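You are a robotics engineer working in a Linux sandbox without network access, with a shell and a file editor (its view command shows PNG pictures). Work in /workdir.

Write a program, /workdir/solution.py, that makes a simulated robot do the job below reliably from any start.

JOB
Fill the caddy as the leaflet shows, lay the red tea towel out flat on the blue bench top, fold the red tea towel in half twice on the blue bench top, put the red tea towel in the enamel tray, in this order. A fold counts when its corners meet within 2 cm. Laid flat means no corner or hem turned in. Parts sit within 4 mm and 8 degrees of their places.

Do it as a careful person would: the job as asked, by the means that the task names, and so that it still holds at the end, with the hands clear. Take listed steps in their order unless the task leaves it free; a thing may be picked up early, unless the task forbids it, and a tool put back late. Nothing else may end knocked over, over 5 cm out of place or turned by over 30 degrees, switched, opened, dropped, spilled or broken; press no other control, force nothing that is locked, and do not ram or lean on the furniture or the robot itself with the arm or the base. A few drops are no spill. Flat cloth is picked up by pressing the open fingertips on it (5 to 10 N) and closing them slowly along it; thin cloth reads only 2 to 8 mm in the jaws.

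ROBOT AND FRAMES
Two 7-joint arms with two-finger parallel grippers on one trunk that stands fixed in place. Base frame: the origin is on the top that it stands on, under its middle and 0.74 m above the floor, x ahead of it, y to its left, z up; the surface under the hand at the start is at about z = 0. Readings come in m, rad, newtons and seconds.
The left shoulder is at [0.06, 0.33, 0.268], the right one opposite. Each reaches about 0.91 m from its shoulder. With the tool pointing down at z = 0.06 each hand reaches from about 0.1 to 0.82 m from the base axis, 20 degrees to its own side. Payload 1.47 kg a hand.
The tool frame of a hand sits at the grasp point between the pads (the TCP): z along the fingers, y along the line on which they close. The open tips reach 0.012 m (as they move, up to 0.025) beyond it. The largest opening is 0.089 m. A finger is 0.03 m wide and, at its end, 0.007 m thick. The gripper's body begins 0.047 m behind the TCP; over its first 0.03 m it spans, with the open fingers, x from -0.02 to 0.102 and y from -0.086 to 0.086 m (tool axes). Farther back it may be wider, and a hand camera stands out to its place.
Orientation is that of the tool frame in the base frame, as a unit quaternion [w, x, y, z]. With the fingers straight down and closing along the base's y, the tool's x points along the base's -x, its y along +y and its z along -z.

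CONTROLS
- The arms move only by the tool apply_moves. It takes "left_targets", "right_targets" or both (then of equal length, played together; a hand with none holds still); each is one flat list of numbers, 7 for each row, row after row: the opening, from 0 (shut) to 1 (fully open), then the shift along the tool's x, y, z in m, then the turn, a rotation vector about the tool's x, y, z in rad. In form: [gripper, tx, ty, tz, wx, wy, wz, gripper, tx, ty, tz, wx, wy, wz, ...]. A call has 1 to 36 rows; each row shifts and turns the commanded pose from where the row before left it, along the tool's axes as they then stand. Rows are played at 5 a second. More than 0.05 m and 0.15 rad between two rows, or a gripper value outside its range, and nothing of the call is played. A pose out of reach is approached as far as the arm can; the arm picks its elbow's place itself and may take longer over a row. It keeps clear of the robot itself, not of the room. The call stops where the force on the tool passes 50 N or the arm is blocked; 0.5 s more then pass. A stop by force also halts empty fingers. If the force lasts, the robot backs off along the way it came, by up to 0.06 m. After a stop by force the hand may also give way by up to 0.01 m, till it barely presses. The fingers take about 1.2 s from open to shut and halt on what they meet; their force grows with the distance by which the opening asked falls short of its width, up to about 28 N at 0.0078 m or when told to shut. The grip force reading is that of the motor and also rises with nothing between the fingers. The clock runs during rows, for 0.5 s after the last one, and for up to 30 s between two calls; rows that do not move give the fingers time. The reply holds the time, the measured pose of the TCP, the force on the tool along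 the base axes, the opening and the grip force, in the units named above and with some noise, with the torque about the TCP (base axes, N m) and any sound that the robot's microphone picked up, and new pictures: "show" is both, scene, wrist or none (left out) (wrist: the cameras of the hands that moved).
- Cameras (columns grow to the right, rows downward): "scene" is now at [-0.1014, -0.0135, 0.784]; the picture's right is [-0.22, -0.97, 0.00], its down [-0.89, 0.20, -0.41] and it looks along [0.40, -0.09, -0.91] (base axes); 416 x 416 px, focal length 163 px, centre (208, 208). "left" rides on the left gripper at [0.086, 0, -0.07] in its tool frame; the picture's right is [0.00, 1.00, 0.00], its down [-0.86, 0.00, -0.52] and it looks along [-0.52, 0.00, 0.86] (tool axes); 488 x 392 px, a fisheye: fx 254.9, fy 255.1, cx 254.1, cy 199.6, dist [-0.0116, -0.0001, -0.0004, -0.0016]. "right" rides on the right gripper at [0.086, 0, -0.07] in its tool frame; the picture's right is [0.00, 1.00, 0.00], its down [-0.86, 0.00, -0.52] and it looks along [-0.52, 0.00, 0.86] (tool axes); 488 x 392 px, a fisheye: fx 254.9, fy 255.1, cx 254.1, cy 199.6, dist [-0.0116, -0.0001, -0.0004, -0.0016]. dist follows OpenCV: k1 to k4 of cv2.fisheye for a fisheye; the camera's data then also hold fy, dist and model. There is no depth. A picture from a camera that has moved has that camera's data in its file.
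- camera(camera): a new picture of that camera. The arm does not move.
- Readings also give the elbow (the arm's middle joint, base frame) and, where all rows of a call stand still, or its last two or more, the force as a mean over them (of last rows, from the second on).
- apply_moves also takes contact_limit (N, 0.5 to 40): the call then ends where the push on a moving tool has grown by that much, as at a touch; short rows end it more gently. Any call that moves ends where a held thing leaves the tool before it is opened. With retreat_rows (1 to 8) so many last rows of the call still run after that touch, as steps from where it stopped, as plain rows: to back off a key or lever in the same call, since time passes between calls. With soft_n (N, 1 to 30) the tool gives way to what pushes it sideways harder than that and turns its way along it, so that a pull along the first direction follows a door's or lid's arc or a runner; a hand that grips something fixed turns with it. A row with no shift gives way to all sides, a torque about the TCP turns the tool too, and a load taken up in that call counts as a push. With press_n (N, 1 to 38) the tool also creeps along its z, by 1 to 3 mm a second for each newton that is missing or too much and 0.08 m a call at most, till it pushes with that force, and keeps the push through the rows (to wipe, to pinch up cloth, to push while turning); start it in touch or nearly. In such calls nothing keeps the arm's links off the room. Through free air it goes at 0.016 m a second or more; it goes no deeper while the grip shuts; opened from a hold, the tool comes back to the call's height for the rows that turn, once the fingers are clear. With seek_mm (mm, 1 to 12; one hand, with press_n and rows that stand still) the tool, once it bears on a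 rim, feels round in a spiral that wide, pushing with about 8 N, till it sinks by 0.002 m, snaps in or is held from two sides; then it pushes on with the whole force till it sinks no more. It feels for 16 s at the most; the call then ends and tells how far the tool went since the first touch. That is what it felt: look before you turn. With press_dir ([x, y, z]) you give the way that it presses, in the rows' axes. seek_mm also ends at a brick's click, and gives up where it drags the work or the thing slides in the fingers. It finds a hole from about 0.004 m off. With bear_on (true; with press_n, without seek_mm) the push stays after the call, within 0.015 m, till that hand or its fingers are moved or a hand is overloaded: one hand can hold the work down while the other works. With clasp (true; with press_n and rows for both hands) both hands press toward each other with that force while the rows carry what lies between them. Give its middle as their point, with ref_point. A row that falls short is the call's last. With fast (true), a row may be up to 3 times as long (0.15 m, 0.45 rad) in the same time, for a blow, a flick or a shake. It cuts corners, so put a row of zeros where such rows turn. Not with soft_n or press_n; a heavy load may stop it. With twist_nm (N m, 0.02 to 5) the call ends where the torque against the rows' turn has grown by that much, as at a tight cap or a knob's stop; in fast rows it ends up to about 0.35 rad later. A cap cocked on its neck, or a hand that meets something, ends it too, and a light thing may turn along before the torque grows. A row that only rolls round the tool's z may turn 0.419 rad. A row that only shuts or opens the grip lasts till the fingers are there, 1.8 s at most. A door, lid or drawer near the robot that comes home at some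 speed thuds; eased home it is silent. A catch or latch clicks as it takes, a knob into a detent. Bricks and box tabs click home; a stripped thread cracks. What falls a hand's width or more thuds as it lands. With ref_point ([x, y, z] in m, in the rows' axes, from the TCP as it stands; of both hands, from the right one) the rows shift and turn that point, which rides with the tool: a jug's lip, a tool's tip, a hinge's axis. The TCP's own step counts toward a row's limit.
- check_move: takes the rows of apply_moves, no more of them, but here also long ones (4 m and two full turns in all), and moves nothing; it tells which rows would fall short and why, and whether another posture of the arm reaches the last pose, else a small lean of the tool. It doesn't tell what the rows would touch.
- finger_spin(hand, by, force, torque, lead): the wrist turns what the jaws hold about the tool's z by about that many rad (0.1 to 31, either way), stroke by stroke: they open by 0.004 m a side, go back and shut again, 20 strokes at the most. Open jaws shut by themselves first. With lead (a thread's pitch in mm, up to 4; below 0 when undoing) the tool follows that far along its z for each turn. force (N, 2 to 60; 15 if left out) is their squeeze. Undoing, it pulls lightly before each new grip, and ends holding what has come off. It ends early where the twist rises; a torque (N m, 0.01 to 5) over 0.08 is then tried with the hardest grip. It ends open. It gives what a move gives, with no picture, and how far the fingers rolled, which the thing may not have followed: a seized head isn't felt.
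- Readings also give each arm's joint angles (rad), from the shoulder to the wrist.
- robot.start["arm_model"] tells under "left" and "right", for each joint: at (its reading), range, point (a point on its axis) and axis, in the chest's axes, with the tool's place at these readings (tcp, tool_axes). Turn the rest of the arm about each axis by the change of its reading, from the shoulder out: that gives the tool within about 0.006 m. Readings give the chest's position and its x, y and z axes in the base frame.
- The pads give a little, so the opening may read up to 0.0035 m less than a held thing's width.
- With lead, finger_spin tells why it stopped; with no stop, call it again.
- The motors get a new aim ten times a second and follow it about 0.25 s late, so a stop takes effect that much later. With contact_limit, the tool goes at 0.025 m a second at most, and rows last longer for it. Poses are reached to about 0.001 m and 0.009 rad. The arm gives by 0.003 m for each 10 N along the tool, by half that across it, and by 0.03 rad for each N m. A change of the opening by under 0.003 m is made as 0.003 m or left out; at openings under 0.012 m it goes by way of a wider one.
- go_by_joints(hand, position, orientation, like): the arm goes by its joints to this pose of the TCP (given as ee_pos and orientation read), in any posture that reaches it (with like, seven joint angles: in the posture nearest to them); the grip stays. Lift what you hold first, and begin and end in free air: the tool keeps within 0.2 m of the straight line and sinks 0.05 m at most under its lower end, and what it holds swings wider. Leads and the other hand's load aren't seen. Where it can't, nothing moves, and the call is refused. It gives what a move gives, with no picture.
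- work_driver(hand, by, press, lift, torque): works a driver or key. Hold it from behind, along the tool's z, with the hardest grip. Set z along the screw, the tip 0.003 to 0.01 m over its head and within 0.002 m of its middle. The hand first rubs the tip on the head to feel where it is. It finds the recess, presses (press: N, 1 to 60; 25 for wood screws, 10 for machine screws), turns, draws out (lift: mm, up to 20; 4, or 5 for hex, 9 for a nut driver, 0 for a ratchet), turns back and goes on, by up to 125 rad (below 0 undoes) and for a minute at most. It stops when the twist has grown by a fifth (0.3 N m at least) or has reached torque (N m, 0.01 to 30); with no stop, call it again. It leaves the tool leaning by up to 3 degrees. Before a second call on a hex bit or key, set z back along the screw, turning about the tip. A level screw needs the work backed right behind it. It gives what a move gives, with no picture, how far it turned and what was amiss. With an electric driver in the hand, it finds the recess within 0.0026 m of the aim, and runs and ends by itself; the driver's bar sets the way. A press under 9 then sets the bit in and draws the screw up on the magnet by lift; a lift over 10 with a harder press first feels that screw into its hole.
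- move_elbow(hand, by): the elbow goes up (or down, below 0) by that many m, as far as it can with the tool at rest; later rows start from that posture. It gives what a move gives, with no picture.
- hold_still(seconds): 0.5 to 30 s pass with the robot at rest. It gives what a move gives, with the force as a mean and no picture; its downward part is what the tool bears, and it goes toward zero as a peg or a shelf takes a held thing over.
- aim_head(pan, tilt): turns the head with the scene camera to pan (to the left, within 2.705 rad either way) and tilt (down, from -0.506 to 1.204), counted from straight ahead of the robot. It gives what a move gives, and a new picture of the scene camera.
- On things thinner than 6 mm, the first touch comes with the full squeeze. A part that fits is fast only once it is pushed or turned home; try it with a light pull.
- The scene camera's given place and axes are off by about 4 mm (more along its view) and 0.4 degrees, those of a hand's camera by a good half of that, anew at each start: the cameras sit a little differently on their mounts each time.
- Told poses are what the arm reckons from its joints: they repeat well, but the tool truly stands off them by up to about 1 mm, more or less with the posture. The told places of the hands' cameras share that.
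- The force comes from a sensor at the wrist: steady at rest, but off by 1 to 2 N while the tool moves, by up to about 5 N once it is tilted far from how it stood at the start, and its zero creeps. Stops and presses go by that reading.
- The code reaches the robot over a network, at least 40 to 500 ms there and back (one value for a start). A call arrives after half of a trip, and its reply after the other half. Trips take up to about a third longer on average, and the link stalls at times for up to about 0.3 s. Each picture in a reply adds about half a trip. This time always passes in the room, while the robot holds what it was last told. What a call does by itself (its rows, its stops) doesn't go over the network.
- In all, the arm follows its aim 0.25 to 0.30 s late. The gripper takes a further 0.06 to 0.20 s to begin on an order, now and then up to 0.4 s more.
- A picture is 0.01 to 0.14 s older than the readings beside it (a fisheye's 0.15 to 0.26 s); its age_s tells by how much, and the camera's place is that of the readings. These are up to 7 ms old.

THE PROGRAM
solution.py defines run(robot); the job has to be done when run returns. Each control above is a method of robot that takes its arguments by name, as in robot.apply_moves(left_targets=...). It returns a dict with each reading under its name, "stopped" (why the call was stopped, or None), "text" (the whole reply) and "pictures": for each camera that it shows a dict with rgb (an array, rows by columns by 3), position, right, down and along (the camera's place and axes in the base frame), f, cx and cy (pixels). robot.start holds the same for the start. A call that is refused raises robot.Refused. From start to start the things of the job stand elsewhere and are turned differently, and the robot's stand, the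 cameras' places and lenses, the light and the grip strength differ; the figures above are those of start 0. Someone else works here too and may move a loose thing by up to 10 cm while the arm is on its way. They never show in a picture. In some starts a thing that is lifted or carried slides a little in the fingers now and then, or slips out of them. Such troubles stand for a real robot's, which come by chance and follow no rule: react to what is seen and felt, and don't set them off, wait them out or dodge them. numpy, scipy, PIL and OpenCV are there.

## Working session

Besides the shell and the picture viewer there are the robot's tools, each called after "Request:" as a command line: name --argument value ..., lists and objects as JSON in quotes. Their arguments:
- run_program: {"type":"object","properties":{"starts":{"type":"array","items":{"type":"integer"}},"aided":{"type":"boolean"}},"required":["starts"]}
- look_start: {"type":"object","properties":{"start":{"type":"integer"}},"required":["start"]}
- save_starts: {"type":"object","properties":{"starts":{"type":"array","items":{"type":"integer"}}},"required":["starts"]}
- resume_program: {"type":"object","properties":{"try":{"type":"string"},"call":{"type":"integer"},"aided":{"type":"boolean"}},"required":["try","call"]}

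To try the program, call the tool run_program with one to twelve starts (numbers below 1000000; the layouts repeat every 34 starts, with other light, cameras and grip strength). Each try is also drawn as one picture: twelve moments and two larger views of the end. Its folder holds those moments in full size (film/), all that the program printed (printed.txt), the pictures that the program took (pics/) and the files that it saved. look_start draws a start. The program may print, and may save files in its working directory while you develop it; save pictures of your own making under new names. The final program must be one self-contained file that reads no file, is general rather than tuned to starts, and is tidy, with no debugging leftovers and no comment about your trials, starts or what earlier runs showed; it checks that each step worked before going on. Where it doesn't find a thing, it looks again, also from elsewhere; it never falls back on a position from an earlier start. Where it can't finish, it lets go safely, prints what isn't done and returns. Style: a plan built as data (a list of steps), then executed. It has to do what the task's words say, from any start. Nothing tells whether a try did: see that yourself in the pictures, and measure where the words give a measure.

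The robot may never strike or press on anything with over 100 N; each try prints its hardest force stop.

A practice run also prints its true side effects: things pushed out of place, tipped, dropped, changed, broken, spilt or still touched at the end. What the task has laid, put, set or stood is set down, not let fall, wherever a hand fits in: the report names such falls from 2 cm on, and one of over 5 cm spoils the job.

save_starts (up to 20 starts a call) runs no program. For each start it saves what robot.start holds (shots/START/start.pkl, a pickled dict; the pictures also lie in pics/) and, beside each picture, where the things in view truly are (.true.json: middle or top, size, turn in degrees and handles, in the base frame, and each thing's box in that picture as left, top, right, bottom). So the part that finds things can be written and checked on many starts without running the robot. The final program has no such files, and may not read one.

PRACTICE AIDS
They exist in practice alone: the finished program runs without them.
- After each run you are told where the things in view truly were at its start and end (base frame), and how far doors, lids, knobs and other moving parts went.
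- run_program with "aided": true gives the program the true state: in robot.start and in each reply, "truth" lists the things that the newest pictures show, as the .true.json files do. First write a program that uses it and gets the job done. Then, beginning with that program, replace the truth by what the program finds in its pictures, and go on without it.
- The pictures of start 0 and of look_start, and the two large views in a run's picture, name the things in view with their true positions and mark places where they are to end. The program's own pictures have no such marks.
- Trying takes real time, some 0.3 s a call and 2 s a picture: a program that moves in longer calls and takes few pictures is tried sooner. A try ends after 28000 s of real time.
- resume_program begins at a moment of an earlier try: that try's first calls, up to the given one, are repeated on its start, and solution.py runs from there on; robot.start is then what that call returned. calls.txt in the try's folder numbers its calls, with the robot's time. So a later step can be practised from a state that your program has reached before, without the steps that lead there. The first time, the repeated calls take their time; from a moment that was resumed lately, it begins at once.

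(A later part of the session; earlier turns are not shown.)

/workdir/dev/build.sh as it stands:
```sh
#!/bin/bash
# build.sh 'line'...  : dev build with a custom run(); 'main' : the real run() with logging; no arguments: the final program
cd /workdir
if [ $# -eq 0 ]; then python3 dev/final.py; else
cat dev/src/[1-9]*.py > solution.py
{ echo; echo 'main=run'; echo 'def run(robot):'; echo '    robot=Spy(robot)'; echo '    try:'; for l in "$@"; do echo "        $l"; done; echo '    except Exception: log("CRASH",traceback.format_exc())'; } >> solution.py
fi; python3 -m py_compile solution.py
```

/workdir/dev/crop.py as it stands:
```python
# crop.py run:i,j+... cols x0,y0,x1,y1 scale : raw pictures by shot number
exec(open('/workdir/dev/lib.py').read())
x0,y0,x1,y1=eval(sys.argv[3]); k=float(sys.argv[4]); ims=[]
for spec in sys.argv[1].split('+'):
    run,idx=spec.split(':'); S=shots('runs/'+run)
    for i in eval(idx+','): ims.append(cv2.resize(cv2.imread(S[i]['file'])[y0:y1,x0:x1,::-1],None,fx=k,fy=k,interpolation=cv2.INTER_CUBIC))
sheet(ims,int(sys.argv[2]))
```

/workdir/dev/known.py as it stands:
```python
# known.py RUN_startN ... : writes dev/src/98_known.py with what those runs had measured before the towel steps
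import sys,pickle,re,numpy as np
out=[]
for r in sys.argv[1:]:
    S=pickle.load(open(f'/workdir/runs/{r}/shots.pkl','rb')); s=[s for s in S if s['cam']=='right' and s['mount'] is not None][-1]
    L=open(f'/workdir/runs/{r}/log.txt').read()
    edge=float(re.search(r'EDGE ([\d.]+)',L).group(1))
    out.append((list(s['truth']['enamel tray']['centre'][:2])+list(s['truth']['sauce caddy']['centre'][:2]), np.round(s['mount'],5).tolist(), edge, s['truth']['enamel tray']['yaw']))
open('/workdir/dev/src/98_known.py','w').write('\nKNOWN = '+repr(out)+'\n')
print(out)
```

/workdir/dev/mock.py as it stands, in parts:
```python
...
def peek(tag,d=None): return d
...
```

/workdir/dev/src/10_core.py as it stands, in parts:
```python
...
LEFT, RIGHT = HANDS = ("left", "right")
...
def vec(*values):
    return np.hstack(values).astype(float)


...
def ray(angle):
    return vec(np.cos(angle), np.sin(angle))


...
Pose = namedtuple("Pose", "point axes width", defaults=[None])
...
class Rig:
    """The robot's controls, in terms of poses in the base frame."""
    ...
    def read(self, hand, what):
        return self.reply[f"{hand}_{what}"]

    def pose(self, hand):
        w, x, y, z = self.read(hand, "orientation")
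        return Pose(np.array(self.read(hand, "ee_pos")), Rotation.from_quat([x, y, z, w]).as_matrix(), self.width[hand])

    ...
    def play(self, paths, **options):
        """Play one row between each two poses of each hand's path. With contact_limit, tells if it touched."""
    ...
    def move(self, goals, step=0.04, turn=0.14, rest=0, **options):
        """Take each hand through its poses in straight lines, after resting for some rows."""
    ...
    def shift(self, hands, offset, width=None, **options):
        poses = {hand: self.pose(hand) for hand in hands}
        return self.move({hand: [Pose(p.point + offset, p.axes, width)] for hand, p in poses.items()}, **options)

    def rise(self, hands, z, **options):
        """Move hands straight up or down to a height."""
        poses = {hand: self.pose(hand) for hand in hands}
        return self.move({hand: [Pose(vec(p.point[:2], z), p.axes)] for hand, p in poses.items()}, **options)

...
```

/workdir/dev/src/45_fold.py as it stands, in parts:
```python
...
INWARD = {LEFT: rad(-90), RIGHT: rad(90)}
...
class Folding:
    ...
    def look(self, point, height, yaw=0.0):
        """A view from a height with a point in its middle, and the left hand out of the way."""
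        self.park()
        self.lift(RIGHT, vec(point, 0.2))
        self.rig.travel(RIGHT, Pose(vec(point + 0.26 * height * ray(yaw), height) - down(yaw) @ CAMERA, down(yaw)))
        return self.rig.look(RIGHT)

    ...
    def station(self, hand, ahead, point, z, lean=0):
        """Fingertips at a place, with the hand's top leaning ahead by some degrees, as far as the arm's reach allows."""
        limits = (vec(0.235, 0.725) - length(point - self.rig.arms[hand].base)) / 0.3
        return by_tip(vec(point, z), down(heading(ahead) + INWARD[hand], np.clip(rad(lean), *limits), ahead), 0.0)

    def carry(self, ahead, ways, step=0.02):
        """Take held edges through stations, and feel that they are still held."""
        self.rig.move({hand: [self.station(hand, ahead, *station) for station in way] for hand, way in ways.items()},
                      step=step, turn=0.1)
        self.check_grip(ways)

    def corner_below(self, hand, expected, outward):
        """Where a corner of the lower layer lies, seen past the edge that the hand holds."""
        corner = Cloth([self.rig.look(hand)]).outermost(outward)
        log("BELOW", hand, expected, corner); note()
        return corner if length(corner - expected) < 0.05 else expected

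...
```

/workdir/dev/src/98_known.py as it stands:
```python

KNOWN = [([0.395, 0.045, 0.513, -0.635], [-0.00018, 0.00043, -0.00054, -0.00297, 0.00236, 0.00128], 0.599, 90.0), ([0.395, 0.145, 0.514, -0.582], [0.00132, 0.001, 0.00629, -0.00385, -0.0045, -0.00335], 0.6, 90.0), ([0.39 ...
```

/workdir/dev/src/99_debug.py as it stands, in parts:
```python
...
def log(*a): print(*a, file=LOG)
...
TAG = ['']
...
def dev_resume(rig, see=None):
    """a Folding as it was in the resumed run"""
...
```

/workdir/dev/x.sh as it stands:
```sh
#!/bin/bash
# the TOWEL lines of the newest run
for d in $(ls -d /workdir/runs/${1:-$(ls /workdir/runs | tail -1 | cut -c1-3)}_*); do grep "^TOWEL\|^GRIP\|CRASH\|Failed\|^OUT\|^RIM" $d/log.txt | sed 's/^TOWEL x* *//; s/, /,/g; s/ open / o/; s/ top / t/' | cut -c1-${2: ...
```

View /tmp/o.png

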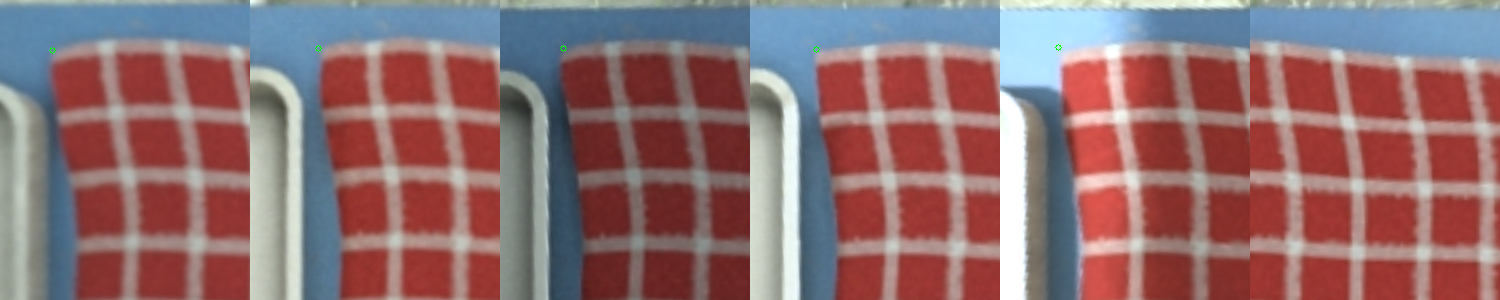

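```bash
cd /workdir && cat > dev/f3.py <<'EOF'
import sys,re,glob,ast,numpy as np
rows=[]
for d in sorted(sum((glob.glob('/workdir/runs/%s_start*'%r) for r in sys.argv[1:]),[])):
    L=open(d+'/log.txt').read()
    i=L.rfind('STEP fold the towel in half call')
    if i<0: continue
    pre=L[:i]; L=L[i:L.find('STEP turn the f')]
    T=lambda s:[np.array(ast.literal_eval(m)) for m in re.findall(r'TOWEL .*? (\[\[.*?\]\])',s)]
    c0=T(pre)[-1]; ts=T(L); sq=re.findall(r'SQUARE \((.*)\)',pre)
    for h,(top,low) in (('l',(0,1)),('r',(3,2)))[:1]:
        P=[1000*np.array(ast.literal_eval(m[0])) for m in re.findall(r'apply %s (\[.*?\]) F (\[.*?\]) w ([\d.]+)'%h,L)]
        W=[float(m) for m in re.findall(r'apply %s .* w ([\d.]+)'%h,L)]
        f=lambda v:' '.join('%3d'%round(x) for x in v)
        rows.append((ts[-1][top][0]-P[3][0]-4.5,d[-11:],h,'len %d'%np.linalg.norm(c0[top]-c0[low]),'z',c0[top][2],'edge-tip',f(c0[top,:2]-P[1][:2]),'w%.1f %.1f'%(1000*W[1],1000*W[2]),'low moved',f((ts[0][low]-c0[low])[:2]),'held',f(ts[0][top]-P[2]-(3,0,-26)),sq))
for r in sorted(rows,key=lambda r:r[0]): print('%.0f'%r[0],*r[1:])
EOF
python3 dev/f3.py 071 074
```

```text
-55 074_start26 l len 312 z 1 edge-tip  32  22 w5.6 2.4 low moved  -2  -5 held   1  15   0 ['1, 3', '0, 2']
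-54 /074_start2 l len 313 z 1 edge-tip  34  21 w2.8 2.8 low moved   5  -3 held   0  13   1 ['0, 3', '1, 3']
-48 074_start16 l len 312 z 14 edge-tip  30  16 w4.1 2.4 low moved   2   0 held  -1  11  15 ['1, 3']
-48 071_start27 l len 311 z 1 edge-tip  33  20 w4.0 3.5 low moved   5   0 held   0  19   4 ['1, 3', '1, 2']
-47 074_start12 l len 313 z 1 edge-tip  37  15 w4.9 3.2 low moved   5  -2 held   1   9   4 ['0, 3', '1, 3']
-41 /074_start7 l len 311 z 1 edge-tip  32  21 w5.2 2.4 low moved   1   0 held   1  22   5 ['1, 3', '0, 2']
-41 071_start12 l len 309 z 1 edge-tip  33  19 w2.3 2.3 low moved   3   0 held   0  12   9 ['0, 3', '0, 3', '0, 3', '0, 3', '1, 3']
-39 074_start28 l len 312 z 1 edge-tip  30  21 w7.3 7.3 low moved   3  -2 held   3  17  15 ['1, 3']
-37 /074_start4 l len 313 z 1 edge-tip  34  18 w4.3 2.7 low moved   2  -3 held   0  16   4 ['1, 3']
-37 /071_start2 l len 311 z 1 edge-tip  31  24 w4.8 3.2 low moved   3   1 held   1  18   1 ['1, 3', '0, 2']
-36 074_start30 l len 315 z 1 edge-tip  33  20 w2.4 2.4 low moved   2  -4 held   1  16   1 ['1, 3']
-35 074_start31 l len 315 z 9 edge-tip  32  23 w2.4 2.4 low moved   0  -1 held   0  19   2 ['1, 3']
-34 074_start24 l len 314 z 1 edge-tip  35  19 w2.9 2.9 low moved   0   0 held   0  16   3 ['0, 3', '0, 3', '1, 3', '0, 2']
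-32 074_start27 l len 313 z 1 edge-tip  34  20 w2.4 2.4 low moved   0  -3 held   0  17   4 ['0, 3', '1, 3', '0, 2']
-32 071_start19 l len 314 z 1 edge-tip  30  20 w5.1 2.6 low moved   4  -1 held   1  18   4 ['1, 3']
-32 /071_start7 l len 312 z 1 edge-tip  30  21 w6.0 2.4 low moved  -1  -1 held   1  19   4 ['1, 3', '1, 2']
-31 071_start11 l len 313 z 1 edge-tip  29  22 w5.1 2.4 low moved   4  -2 held   1  21   5 ['1, 3', '1, 2']
-30 071_start20 l len 312 z 1 edge-tip  32  18 w3.0 3.0 low moved   4  -2 held  -2   5  23 ['1, 3']
-30 /074_start6 l len 310 z 1 edge-tip  31  23 w10.3 10.3 low moved   1  -7 held   2  12  25 ['1, 3', '0, 2']
-28 071_start23 l len 313 z 1 edge-tip  30  22 w6.8 2.9 low moved  -1  -2 held   0  22   4 ['1, 3']
-27 /071_start4 l len 315 z 1 edge-tip  34  19 w3.9 2.7 low moved  -1  -8 held   0  16   3 ['0, 3', '0, 3', '1, 3']
-24 071_start16 l len 310 z 1 edge-tip  31  20 w8.8 8.8 low moved   2  -2 held   0   9  24 ['1, 3']
-11 071_start30 l len 314 z 7 edge-tip  29  21 w1.9 1.9 low moved   6  -3 held  -2  12  12 ['0, 3', '0, 3', '0, 3', '1, 3']
```

```bash
cd /workdir && python3 dev/known.py 074_start26 074_start2 074_start12 074_start16 >/dev/null; for s in 26 2 12 16; do grep -B1 "^BELOW left" runs/074_start$s/log.txt | head -1; done
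cat > dev/src/97_exp.py <<'EOF'

def exp2(robot, land=((0.9, 0.052), (0.98, 0.028), (1, 0.012)), off=0.034, lean=-10, way=None, pat=((0.032, 0.05), (0.032, 0.016), (0.01, 0.005))):
    rig = Rig(robot); rig.width = {h: 0.0 for h in HANDS}; self = dev_resume(rig); TAG[0] = 'x'
    ahead = vec(1, 0); inward = {hand: ray(INWARD[hand]) for hand in HANDS}
    far = {h: rig.pose(h).point[:2] + (0.218, 0) - 0.015 * inward[h] for h in HANDS}
    near = {hand: self.corner_below(hand, far[hand] - (0.312, 0), -ahead - 0.6 * inward[hand]) for hand in HANDS}
    def arc(hands, *stations):
        ends = {hand: np.array([far[hand] - 0.035 * ahead, near[hand] + off * ahead]) + 0.015 * inward[hand] for hand in hands}
        self.carry(ahead, {hand: [((1 - share, share) @ ends[hand], z, lean * share) for share, z in stations] for hand in hands})
    arc(HANDS, *land); peek('land'); rig.look(LEFT)
    poses = {hand: self.rig.pose(hand) for hand in HANDS}
    way = way or [(w, w / 4, 0) for w in (0, 0, *np.linspace(0.013, 0.06, 4), 0.06)]
    self.rig.play({hand: [Pose(pose.point + vec(-ahead * out, up), pose.axes, w) for w, out, up in way] for hand, pose in poses.items()})
    peek('opened'); rig.look(LEFT)
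    self.rig.rise(HANDS, 0.08, step=0.014); peek('unhand')
    spots = {hand: near[hand] + 0.015 * inward[hand] for hand in HANDS}
    self.rig.move({hand: [self.station(hand, ahead, point + out * ahead, z) for out, z in pat] for hand, point in spots.items()}, step=0.012)
    self.rig.shift(spots, 0, rest=3, press_n=6)
    self.rig.rise(spots, 0.06); peek('pat')
EOF
dev/build.sh 'exp2(robot)'
```

```text
  #196 pic 39 left
  #167 pic 32 left
  #166 pic 33 left
  #204 pic 43 left
```

Request:
resume_program --try "074_start26" --call 195 --aided true

```text
start 26: the program ran to its end; ended at 361 s after 14 calls; force stops 0; side effects: none; picture: runs/075_start26/film.png
truly, at the start (base frame, m): sauce caddy middle [0.511, -0.732, 0.017], turned 105.0 degrees; tomato sauce bottle middle [0.26, -0.848, 0.065], turned 163.0 degrees; mustard bottle middle [0.287, -0.609, 0.065], turned -92.0 degrees; relish bottle middle [0.287, -0.698, 0.065], turned -125.0 degrees; salt pot middle [0.285, -0.788, 0.035], turned -90.0 degrees; pepper pot middle [0.359, -0.525, 0.035], turned -151.0 degrees; herb pot middle [0.218, -0.783, 0.035], turned 45.0 degrees; red tea towel middle [0.389, -0.293, 0.003], its own corners [[0.459, -0.25, 0.002], [0.196, -0.099, 0.004], [0.379, -0.319, 0.002], [0.577, -0.49, 0.003]], 72% lying open; blue bench top top [0.24, -0.3, 0.0], turned 90.0 degrees; towel tray top [0.395, 0.045, 0.004], turned 90.0 degrees; enamel tray middle [0.395, 0.045, 0.015], turned 90.0 degrees; leaflet middle [0.039, -0.713, 0.133], turned 80.0 degrees
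truly, at the end (base frame, m): sauce caddy middle [0.511, -0.732, 0.017], turned 105.0 degrees; relish bottle middle [0.467, -0.68, 0.073], turned -125.0 degrees; salt pot middle [0.56, -0.785, 0.043], turned -90.0 degrees; pepper pot middle [0.542, -0.725, 0.043], turned -154.0 degrees; herb pot middle [0.527, -0.662, 0.043], turned 44.0 degrees; red tea towel middle [0.331, -0.323, 0.002], its own corners [[0.237, -0.099, 0.01], [0.256, -0.094, 0.001], [0.268, -0.546, 0.001], [0.263, -0.547, 0.005]], 52% lying open; blue bench top top [0.24, -0.3, 0.0], turned 90.0 degrees; towel tray top [0.395, 0.045, 0.004], turned 90.0 degrees; enamel tray middle [0.395, 0.045, 0.015], turned 90.0 degrees; leaflet middle [0.039, -0.713, 0.133], turned 80.0 degrees
```

```bash
cd /workdir; dev/x.sh; python3 dev/crop.py 075_start26:0,3,5 3 60,20,440,330 1.3
```

```text
[[354,-86,83],[258,-92,1],[268,-546,1],[353,-528,84]] o0.52 t0.1 gaps 01 126 32 120 | 03 442 12 454 02 475 13 453
[[353,-86,83],[258,-92,1],[268,-546,1],[353,-528,84]] o0.52 t0.1 gaps 01 125 32 120 | 03 442 12 454 02 474 13 453
[[354,-86,83],[258,-92,1],[268,-546,1],[354,-528,84]] o0.52 t0.1 gaps 01 126 32 120 | 03 442 12 454 02 475 13 454
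GRIP [0.0024,0.0035]
land [[292,-94,12],[256,-93,1],[269,-546,1],[305,-543,14]] o0.5 t0.029 gaps 01 37 32 38 | 03 449 12 453 02 452 13 452
opened [[253,-102,31],[256,-94,1],[269,-546,1],[268,-546,13]] o0.51 t0.031 gaps 01 31 32 12 | 03 444 12 452 02 445 13 452
unhand [[241,-98,11],[256,-94,1],[269,-546,1],[268,-546,13]] o0.52 t0.018 gaps 01 18 32 12 | 03 448 12 452 02 448 13 452
pat [[237,-99,10],[256,-94,1],[268,-546,1],[263,-547,5]] o0.52 t0.018 gaps 01 21 32 6 | 03 448 12 452 02 448 13 453
```

View /tmp/o.png

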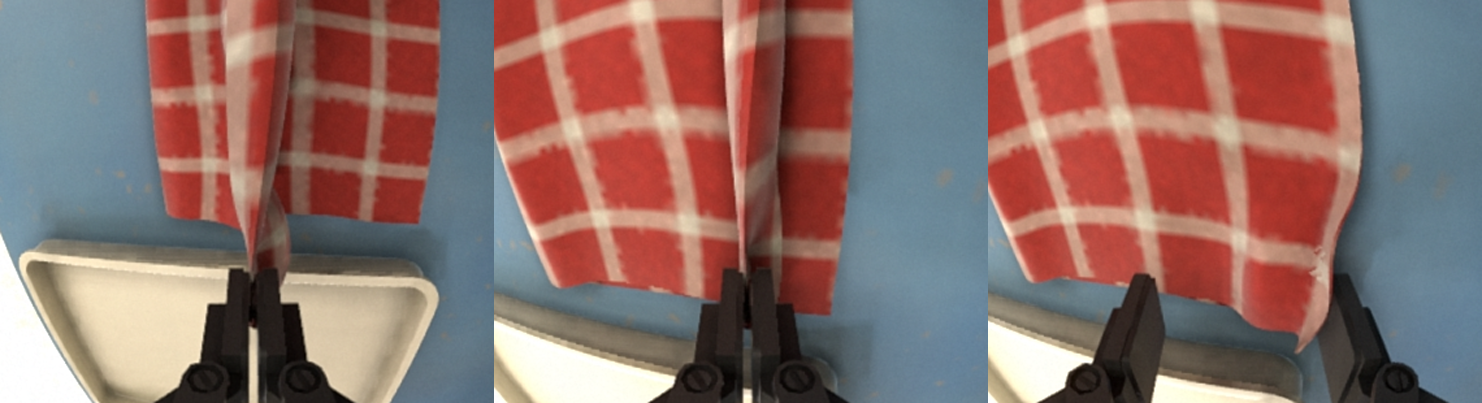

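```bash
cd /workdir; ls dev dev/src; wc -l dev/src/*.py; cat dev/build.sh
```

```text
dev:
base0.py
base1.py
build.sh
crop.py
cv.py
ed.py
exp_fold1.py
f1.py
f2.py
f3.py
kin.py
known.py
lay.png
lib.py
m.py
m_left0.png
m_left1.png
m_left2.png
m_right0.png
m_right1.png
m_right2.png
m_scene0.png
m_scene1.png
m_scene2.png
mk.sh
mock.py
mont.py
mounts.pkl
old_45_fold.py
pv.py
rect.py
show.sh
space.py
src
sum.py
t1.py
tab.py
tab.txt
tab2.py
tipeval.py
tipeval2.py
tl.sh
truth.pkl
v.png
v2.png
x.sh

dev/src:
10_core.py
20_view.py
30_caddy.py
35_fill.py
40_cloth.py
45_fold.py
90_main.py
97_exp.py
98_known.py
99_debug.py
  299 dev/src/10_core.py
  132 dev/src/20_view.py
  144 dev/src/30_caddy.py
  277 dev/src/35_fill.py
  108 dev/src/40_cloth.py
  334 dev/src/45_fold.py
   51 dev/src/90_main.py
   19 dev/src/97_exp.py
    2 dev/src/98_known.py
   99 dev/src/99_debug.py
 1465 total
#!/bin/bash
# build.sh 'line'...  : dev build with a custom run(); 'main' : the real run() with logging; no arguments: the final program
cd /workdir
if [ $# -eq 0 ]; then python3 dev/final.py; else
cat dev/src/[1-9]*.py > solution.py
{ echo; echo 'main=run'; echo 'def run(robot):'; echo '    robot=Spy(robot)'; echo '    try:'; for l in "$@"; do echo "        $l"; done; echo '    except Exception: log("CRASH",traceback.format_exc())'; } >> solution.py
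fi; python3 -m py_compile solution.py
```

```bash
cd /workdir; cat dev/src/45_fold.py
```

```text
# ---------------------------------------------------------------- working the towel

CAMERA = vec(0.086, 0, -0.07)       # where a hand's camera rides, in the tool frame
PARKED = Pose(vec(0.33, 0.5, 0.2), down(0))
INWARD = {LEFT: rad(-90), RIGHT: rad(90)}
STRIP_SIZE = vec(0.155, 0.457)
SPREAD = dict(width=0.085, force=5, step=0.011)     # open fingertips slide folded layers as one
FLAT, FOLDED_ONCE, FOLDED_TWICE = ((0.22, 0.3), (0.42, 0.55)), ((0.145, 0.43), (0.185, 0.5)), ((0.145, 0.21), (0.205, 0.26))


def by_tip(tip, axes, width=None):
    """The pose that puts the middle between the fingertips at a point."""
    return Pose(tip - tip_reach(width or 0) * axes[:, 2], axes, width)


def by_finger(tip, axes, width, side):
    """The pose that puts the tip of the finger on one side at a point."""
    return by_tip(tip - axes[:, 1] * np.sign(axes[:2, 1] @ side) * max(width, 0.004) / 2, axes, width)


class Folding:
    """Lays the towel flat, folds it and puts it in the tray. It is always measured with the right hand's camera."""

    def __init__(self, rig, filling):
        self.rig, self.filling = rig, filling
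        self.tray = self.edge = self.cloth = self.overhanging = None

    # -- looking

    def park(self):
        if length(self.rig.pose(LEFT).point - PARKED.point) > 0.01:
            self.rig.travel(LEFT, PARKED)

    def look(self, point, height, yaw=0.0):
        """A view from a height with a point in its middle, and the left hand out of the way."""
        self.park()
        self.lift(RIGHT, vec(point, 0.2))
        self.rig.travel(RIGHT, Pose(vec(point + 0.26 * height * ray(yaw), height) - down(yaw) @ CAMERA, down(yaw)))
        return self.rig.look(RIGHT)

    def lift(self, hand, point):
        """Take a low right hand to a point, rising only there: close to its base, its elbow would go too far back."""
        here = self.rig.pose(hand)
        if hand == RIGHT and here.point[2] < 0.11:
            self.rig.move({hand: [Pose(vec(point[:2], z), here.axes) for z in (0.09, point[2])]})

    def see_tray(self):
        self.tray = find_tray([self.look(vec(0.38, 0.05), 0.4, rad(90))])
        self.tray = find_tray([self.look(self.tray.centre, 0.3, rad(90))])
        log("TRAY", error_tray(self.tray))

    def see(self, centre, height=0.38, yaw=0.0):
        """Measure the towel, from further places while a part of it is out of sight."""
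        views = [self.look(centre, height, yaw)]
        self.cloth = Cloth(views)
        for side in (1, -1):
            if not self.cloth.whole:
                views.append(self.look(vec(0.4, centre[1] + 0.1 * side), 0.38, side * rad(90)))
                self.cloth = Cloth(views)
        note(self.cloth)
        return self.cloth

    def berth(self, wish, margin):
        """The box nearest to a wished one that keeps a margin from all other things, or as much of it as can be."""
        balls = self.filling.obstacles()
        things = np.vstack([balls[balls[:, 2] < 0.02], at_height(at_height(self.tray.sides(), 0), 0).reshape(-1, 4),
                            *(vec(arm.base, 0, 0.055) for arm in self.rig.arms.values())])
        shifts = grid(np.arange(-0.02, 0.001, 0.004), np.arange(-0.06, 0.061, 0.001)).reshape(-1, 2)
        rooms = (wish.outside(things[:, :2] - shifts[:, None]) - things[:, 3]).min(1)
        best = np.argmax(4 * np.minimum(rooms, margin) - np.linalg.norm(shifts, axis=1))
        log("BERTH", wish.centre + shifts[best], "room %.3f" % rooms[best])
        return wish._replace(centre=wish.centre + shifts[best])

    # -- what the hands do

    def fingertips(self, paths, width=0.0):
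        """Paths of (point, yaw) as poses just over the cloth; a hand leans over its fingers' flat side to reach far."""
        poses = {}
        for hand, path in paths.items():
            home, side = self.rig.arms[hand].base - path[0][0], across(ray(path[0][1]))
            lean = np.clip((length(home) - 0.68) / 0.15, 0, 0.35)
            poses[hand] = [by_tip(vec(point, 0.008), down(yaw, lean, side * np.sign(side @ home)), width) for point, yaw in path]
        return poses

    def come_down(self, paths):
        """Bring hands from above to the starts of their paths, with the arms posed to follow these."""
        for hand in sorted(paths, reverse=True):
            first, last = paths[hand][0], paths[hand][-1]
            way = [Pose(vec(first.point[:2], 0.12), first.axes), *paths[hand], raised(last, 0.03)]
            self.lift(hand, way[0].point)
            self.rig.travel(hand, way[0], self.rig.arms[hand].best_swing(way))
        self.rig.move({hand: [raised(path[0], 0.02), path[0]] for hand, path in paths.items()}, step=0.03)
        return paths

    def draw(self, paths, force=4, step=0.006):
        """Press the fingertips on the cloth and draw it along."""
        self.rig.move({hand: path[1:] for hand, path in paths.items()}, step=step, turn=0.06, rest=5, press_n=force)
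        self.rig.rise(paths, 0.06)

    def slide(self, boxes, holds, width=0.0, **options):
        """Draw the whole towel from box to box; holds gives each hand's (point, yaw) in the box's frame."""
        paths = {hand: [(box.at(point), box.angle + yaw) for box in boxes] for hand, (point, yaw) in holds.items()}
        self.draw(self.come_down(self.fingertips(paths, width)), **options)

    def pinch(self, edges, outward, reach, width, lean):
        """Grip the cloth by its edge: one finger stays on it, the other pushes the edge up against that one."""
        widths = [width] * 5 + [*np.linspace(width, 0.016, int((width - 0.016) / 0.004) + 2), 0, 0, 0]
        paths = {hand: [by_tip(vec(point + (max(w, 0.003) / 2 - reach) * outward, 0.008), down(yaw, lean, outward))._replace(width=w)
                        for w in widths] for hand, (point, yaw) in edges.items()}
        self.rig.play(self.come_down(paths), press_n=8)
        self.check_grip(edges)

    def scoop(self, point, ahead, depth):
        """Pass a finger of the right hand under an edge that hangs over the bench's, turn it up and shut the jaws."""
        rig, yaw = self.rig, heading(across(ahead))

        def under(out, z, width=0.085):
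            return by_finger(vec(point + out * ahead, z), down(yaw, rad(33), ahead), width, ahead)

        inmost = max(0.007 - depth, self.edge + 0.001 - point[0])
        rig.travel(RIGHT, Pose(vec(point, 0.15), down(yaw)))
        rig.move({RIGHT: [under(0.015, 0.03), under(0.015, -0.034), under(inmost + 0.005, -0.034)]}, step=0.02)
        rig.move({RIGHT: [under(inmost, -0.025), under(inmost, -0.012), under(inmost - 0.004, -0.002), under(-depth, 0.006)]}, step=0.005)
        rig.play({RIGHT: [under(-depth, 0.006, width) for width in (*np.linspace(0.085, 0.014, 9), 0, 0)]})
        self.check_grip([RIGHT])

    def check_grip(self, hands):
        log("GRIP", [self.rig.read(hand, "gripper_width") for hand in hands])
        if not all(map(self.rig.holds, hands)):
            raise Failed("the towel is not in the jaws")

    def station(self, hand, ahead, point, z, lean=0):
        """Fingertips at a place, with the hand's top leaning ahead by some degrees, as far as the arm's reach allows."""
        limits = (vec(0.235, 0.725) - length(point - self.rig.arms[hand].base)) / 0.3
        return by_tip(vec(point, z), down(heading(ahead) + INWARD[hand], np.clip(rad(lean), *limits), ahead), 0.0)

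    def carry(self, ahead, ways, step=0.02):
        """Take held edges through stations, and feel that they are still held."""
        self.rig.move({hand: [self.station(hand, ahead, *station) for station in way] for hand, way in ways.items()},
                      step=step, turn=0.1)
        self.check_grip(ways)

    def corner_below(self, hand, expected, outward):
        """Where a corner of the lower layer lies, seen past the edge that the hand holds."""
        corner = Cloth([self.rig.look(hand)]).outermost(outward)
        log("BELOW", hand, expected, corner); note()
        return corner if length(corner - expected) < 0.05 else expected

    def unhand(self, hands, outward, width):
        """Open the jaws slowly, following the edge as it drops, and lift the hands off."""
        poses = {hand: self.rig.pose(hand) for hand in hands}
        self.rig.play({hand: [Pose(pose.point + vec(outward * w / 4, 0), pose.axes, w)
                              for w in (0, 0, *np.linspace(0.013, width, 4), width)] for hand, pose in poses.items()})
        self.rig.shift(hands, 0.04 * UP, step=0.014)

    def pat(self, spots, ahead):
        """Smooth down edges that stand up, coming from ahead of them."""
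        way = ((0.032, 0.05), (0.032, 0.016), (0.01, 0.005))
        self.rig.move({hand: [self.station(hand, ahead, point + out * ahead, z) for out, z in way]
                       for hand, point in spots.items()}, step=0.012)
        self.rig.shift(spots, 0, rest=3, press_n=6)
        self.rig.rise(spots, 0.06)

    def check_size(self, bounds, trouble):
        """Fail unless the sides of the towel's box, the shorter one first, are within bounds."""
        size = np.sort(self.cloth.box.size)
        if (size < bounds[0]).any() or (size > bounds[1]).any():
            raise Failed(f"{trouble}: it covers {size[0]:.3f} by {size[1]:.3f} m")

    # -- laying it flat

    def open_flap(self, flap):
        """Draw a turned-in corner out, across the nearer side first, while the other hand pins the cloth behind it."""
        rig, box, (depth, corner, outward) = self.rig, self.cloth.opened(), flap
        local = turned(outward, -box.angle)
        insets = np.array([(0.045, 0.008), (0.02, 0.012)])[:, ::1 if abs(local[1]) > abs(local[0]) else -1]
        way = [corner - (2 * depth - 0.031) * outward, *(corner - turned(insets * np.sign(local), box.angle))]
        pin = box.nearest(corner - max(0.39, 2 * depth + 0.15) * outward, inset=0.04)
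        yaw = heading(across(outward) * np.sign(-outward[1]))
        hand, other = (LEFT, RIGHT) if outward[1] > 0 else (RIGHT, LEFT)
        log("FLAP depth %.3f" % depth, way[0], outward)
        paths = self.come_down(self.fingertips({hand: [(point, yaw) for point in way], other: [(pin, yaw)]}))
        rig.shift([other], 0, rest=4, press_n=8, bear_on=True)
        self.draw({hand: paths[hand]}, step=0.012)
        rig.rise([other], 0.08)

    def square_up(self, goal):
        """Draw two corners to their places: those of a side that falls short, or else the one farthest off and its opposite."""
        now, inward = self.cloth.corners, goal.corners(0.03) - goal.corners()
        sides = {pair: length(now[pair[0]] - now[pair[1]]) for pair in ((FAR_LEFT, FAR_RIGHT), (NEAR_LEFT, NEAR_RIGHT))}
        pair = min(sides, key=sides.get)
        if sides[pair] > TOWEL_SIZE[1] - 0.04:
            pair = (NEAR_LEFT, FAR_RIGHT) if np.linalg.norm(now - goal.corners(), axis=1).argmax() % 2 else (FAR_LEFT, NEAR_RIGHT)
        log("SQUARE", pair)
        paths = {hand: [(points[corner] + inward[corner], goal.angle + INWARD[hand]) for points in (now, goal.corners())]
                 for hand, corner in zip(HANDS, pair)}
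        self.draw(self.come_down(self.fingertips(paths)))

    def lay_flat(self):
        """Slide the towel to a free place, open its turned-in corners and draw it square."""
        self.see_tray()
        y = self.tray.centre[1] - 0.22
        self.edge = find_bench_edge([self.look(vec(0.53, y), 0.25, rad(90))], y)
        log("EDGE %.4f" % self.edge)
        goal = self.berth(Box(vec(self.edge - 0.186, self.tray.centre[1] - 0.35), 0.0, TOWEL_SIZE), 0.012)
        squared = False
        for attempt in range(12):
            cloth = self.see(goal.centre)
            self.check_size(FLAT, "the towel cannot be opened")
            box = cloth.opened()
            flaps = [flap for flap in map(cloth.flap, (NEAR_RIGHT, NEAR_LEFT, FAR_RIGHT, FAR_LEFT))
                     if flap.depth > (0.026 if squared else 0.045)]
            errors = np.linalg.norm(cloth.corners - goal.corners(), axis=1)
            log("FLAPS", np.array([cloth.flap(k).depth for k in range(4)]), errors, "dent %.4f" % -cloth.box.outside(cloth.outline).min())
            squared = False
            if np.linalg.norm(box.corners() - goal.corners(), axis=1).max() > (0.05 if attempt else 0.008):
                self.slide([box, goal], {LEFT: ((-0.105, 0.11), rad(-25)), RIGHT: ((0.105, -0.165), rad(-25))})
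            elif flaps:
                for flap in flaps:
                    self.open_flap(flap)
            elif errors.max() > 0.011:
                self.square_up(goal)
                squared = True
            else:
                return
        raise Failed("the towel does not lie flat")

    # -- folding it

    def fold_lengthwise(self):
        """Carry the two far corners over to the near ones."""
        box, corners = self.cloth.box, self.cloth.corners
        ahead = ray(box.angle)
        inward = {hand: ray(box.angle + INWARD[hand]) for hand in HANDS}
        far = {LEFT: corners[FAR_LEFT], RIGHT: corners[FAR_RIGHT]}
        near = {LEFT: corners[NEAR_LEFT], RIGHT: corners[NEAR_RIGHT]}

        def arc(hands, *stations):
            ends = {hand: np.array([far[hand] - 0.035 * ahead, near[hand] + 0.034 * ahead]) + 0.015 * inward[hand] for hand in hands}
            self.carry(ahead, {hand: [((1 - share, share) @ ends[hand], z, -10 * share) for share, z in stations] for hand in hands})

        self.pinch({hand: (far[hand] + 0.015 * inward[hand], heading(inward[hand])) for hand in HANDS}, ahead, 0.035, 0.047, rad(1.5))
        try:
            arc(HANDS, (0, 0.022), (0.07, 0.042), (0.24, 0.075), (0.45, 0.112), (0.56, 0.116), (0.75, 0.088))
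        except Failed:
            if any(map(self.rig.holds, HANDS)):
                arc(list(filter(self.rig.holds, HANDS)), (0.45, 0.09), (0.15, 0.06), (0, 0.02))
            raise
        near = {hand: self.corner_below(hand, near[hand], -ahead - 0.6 * inward[hand]) for hand in HANDS}
        arc(HANDS, (0.9, 0.052), (0.98, 0.028), (1, 0.012))
        self.unhand(HANDS, -ahead, 0.06)
        self.pat({hand: near[hand] + 0.015 * inward[hand] for hand in HANDS}, ahead)
        self.see(box.centre)
        self.check_size(FOLDED_ONCE, "the towel is not folded in half")

    def hang_over_edge(self):
        """Slide the folded towel till its far end hangs over the bench's edge as wished; that end droops, so go by the other."""
        goal = self.overhanging
        for _ in range(4):
            box = self.see(goal.centre, 0.32, rad(90)).box
            out = self.cloth.end(-1)[0] - (goal.centre[0] - goal.size[0] / 2)
            log("OUT %.3f" % out, "far %.3f" % (self.cloth.end(1)[0] - self.edge), "%.1f" % np.degrees(box.angle))
            if -0.006 < out < 0.008 and abs(box.angle) < rad(8):
                return
            if self.tray.outside(self.cloth.outline).min() < 0:
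                break
            self.slide([box, Box(box.centre - (out + 0.002 * np.sign(out), 0), 0.0, box.size)],
                       {RIGHT: ((box.size[0] / 2 - 0.12, 0), INWARD[RIGHT])}, **SPREAD)
        raise Failed("the towel's end does not hang over the bench's edge")

    def turn_strip(self):
        """Turn the folded strip a quarter turn, so that one end hangs a little over the bench's far edge."""
        box = self.cloth.box
        end = vec(self.edge + 0.017 - STRIP_SIZE[1] / 2, min(self.tray.centre[1] - 0.22, -0.14))
        self.overhanging = Box(end, 0.0, STRIP_SIZE[::-1])
        way = [self.berth(Box(box.centre + (end - box.centre) * share, rad(angle), STRIP_SIZE), 0.012)
               for angle, share in ((10, 0), (20, 0), (45, (0.1, 0.1)), (70, (0.6, 0.55)))]
        self.slide([box, *way, Box(end, rad(90), STRIP_SIZE)],
                   {LEFT: ((0, 0.15), INWARD[LEFT]), RIGHT: ((0, -0.15), INWARD[RIGHT])}, **SPREAD)
        self.hang_over_edge()

    def fold_across(self):
        """Scoop up the end that hangs over the edge, as one turns a page, and carry it over to the other end."""
        box, corners = self.cloth.box, self.cloth.corners
        ahead, left = ray(box.angle), across(ray(box.angle))

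        def arc(corner, *stations):
            self.carry(ahead, {RIGHT: [(corner + out * ahead + (0.052 + aside) * left, z, lean) for out, aside, z, lean in stations]})

        self.check_size(FOLDED_ONCE, "the first fold has not held")
        self.scoop(corners[FAR_RIGHT] + 0.052 * left + 0.002 * ahead, ahead, 0.025)
        pull = 0.718 - corners[FAR_RIGHT, 0]
        arc(corners[FAR_RIGHT], (-0.015, 0, 0.023, 30), (0.022, 0, 0.04, 15), (pull, 0, 0.075, 0))
        near = corners[NEAR_RIGHT] + (pull + 0.045) * ahead - 0.015 * left
        arc(near, (0.31, 0, 0.13, 0), (0.22, 0.025, 0.15, 0), (0.145, 0.035, 0.11, -10))
        near = self.corner_below(RIGHT, near, -ahead - left)
        arc(near, (0.075, 0.035, 0.052, -20), (0.04, 0.014, 0.025, -20), (0.025, 0, 0.016, -20), (0.02, 0, 0.016, -20))
        self.unhand([RIGHT], -ahead, 0.05)
        self.see(near + 0.115 * ahead + 0.08 * left, 0.28, rad(90))
        self.check_size(FOLDED_TWICE, "the towel is not folded twice")

    # -- into the tray

    def turn_stack(self):
        """Turn the folded towel half round, so that its four hems hang a little over the bench's far edge."""
        box = self.cloth.box
        middle = vec(self.edge - 0.19, min(self.tray.centre[1] - 0.28, -0.19))
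        size = vec(length(self.cloth.end(1) - self.cloth.end(-1)), box.size[1])
        self.overhanging = Box(vec(self.edge + 0.025 - size[0] / 2, middle[1]), 0.0, size)
        way = [Box(centre, angle, size) for centre, angle in (
            (middle, box.angle), (middle, rad(90)), (middle, rad(180)), (self.overhanging.centre + (0.005, 0), rad(180)))]
        self.slide([box, *way], {RIGHT: ((0, 0), rad(-90))}, **SPREAD)
        self.hang_over_edge()

    def put_in_tray(self):
        """Scoop up all four hems, lift the towel and lay it out along the tray's floor."""
        box = self.cloth.box
        self.check_size(FOLDED_TWICE, "the second fold has not held")
        self.see_tray()
        ahead, side = ray(box.angle), box.size[1] / 2 - 0.07
        start = self.cloth.end(1) + side * across(ahead)
        self.scoop(start, ahead, 0.035)
        self.carry(ahead, {RIGHT: [(start - back * ahead, z, lean) for back, z, lean in (
            (0.032, 0.03, 30), (0.055, 0.11, 15), (0.12, 0.2, 0), (0.19, 0.26, 0))]})
        self.carry(ray(self.tray.angle), {RIGHT: [(self.tray.at((x, side)), z, lean) for x, z, lean in (
            (-0.13, 0.26, 0), (-0.115, 0.205, 0), (-0.055, 0.163, 5), (0.022, 0.097, 15), (0.065, 0.045, 25), (0.078, 0.022, 25))]}, step=0.016)
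        self.unhand([RIGHT], ray(self.tray.angle), 0.04)
        self.see(self.tray.centre, 0.3, rad(90))
        log("RIM %.4f" % self.tray.outside(self.cloth.outline).max())
        self.check_size(FOLDED_TWICE, "the towel has not stayed folded")
        if self.tray.outside(self.cloth.outline).max() > 0.005:
            raise Failed("the towel hangs over the tray's rim")
```

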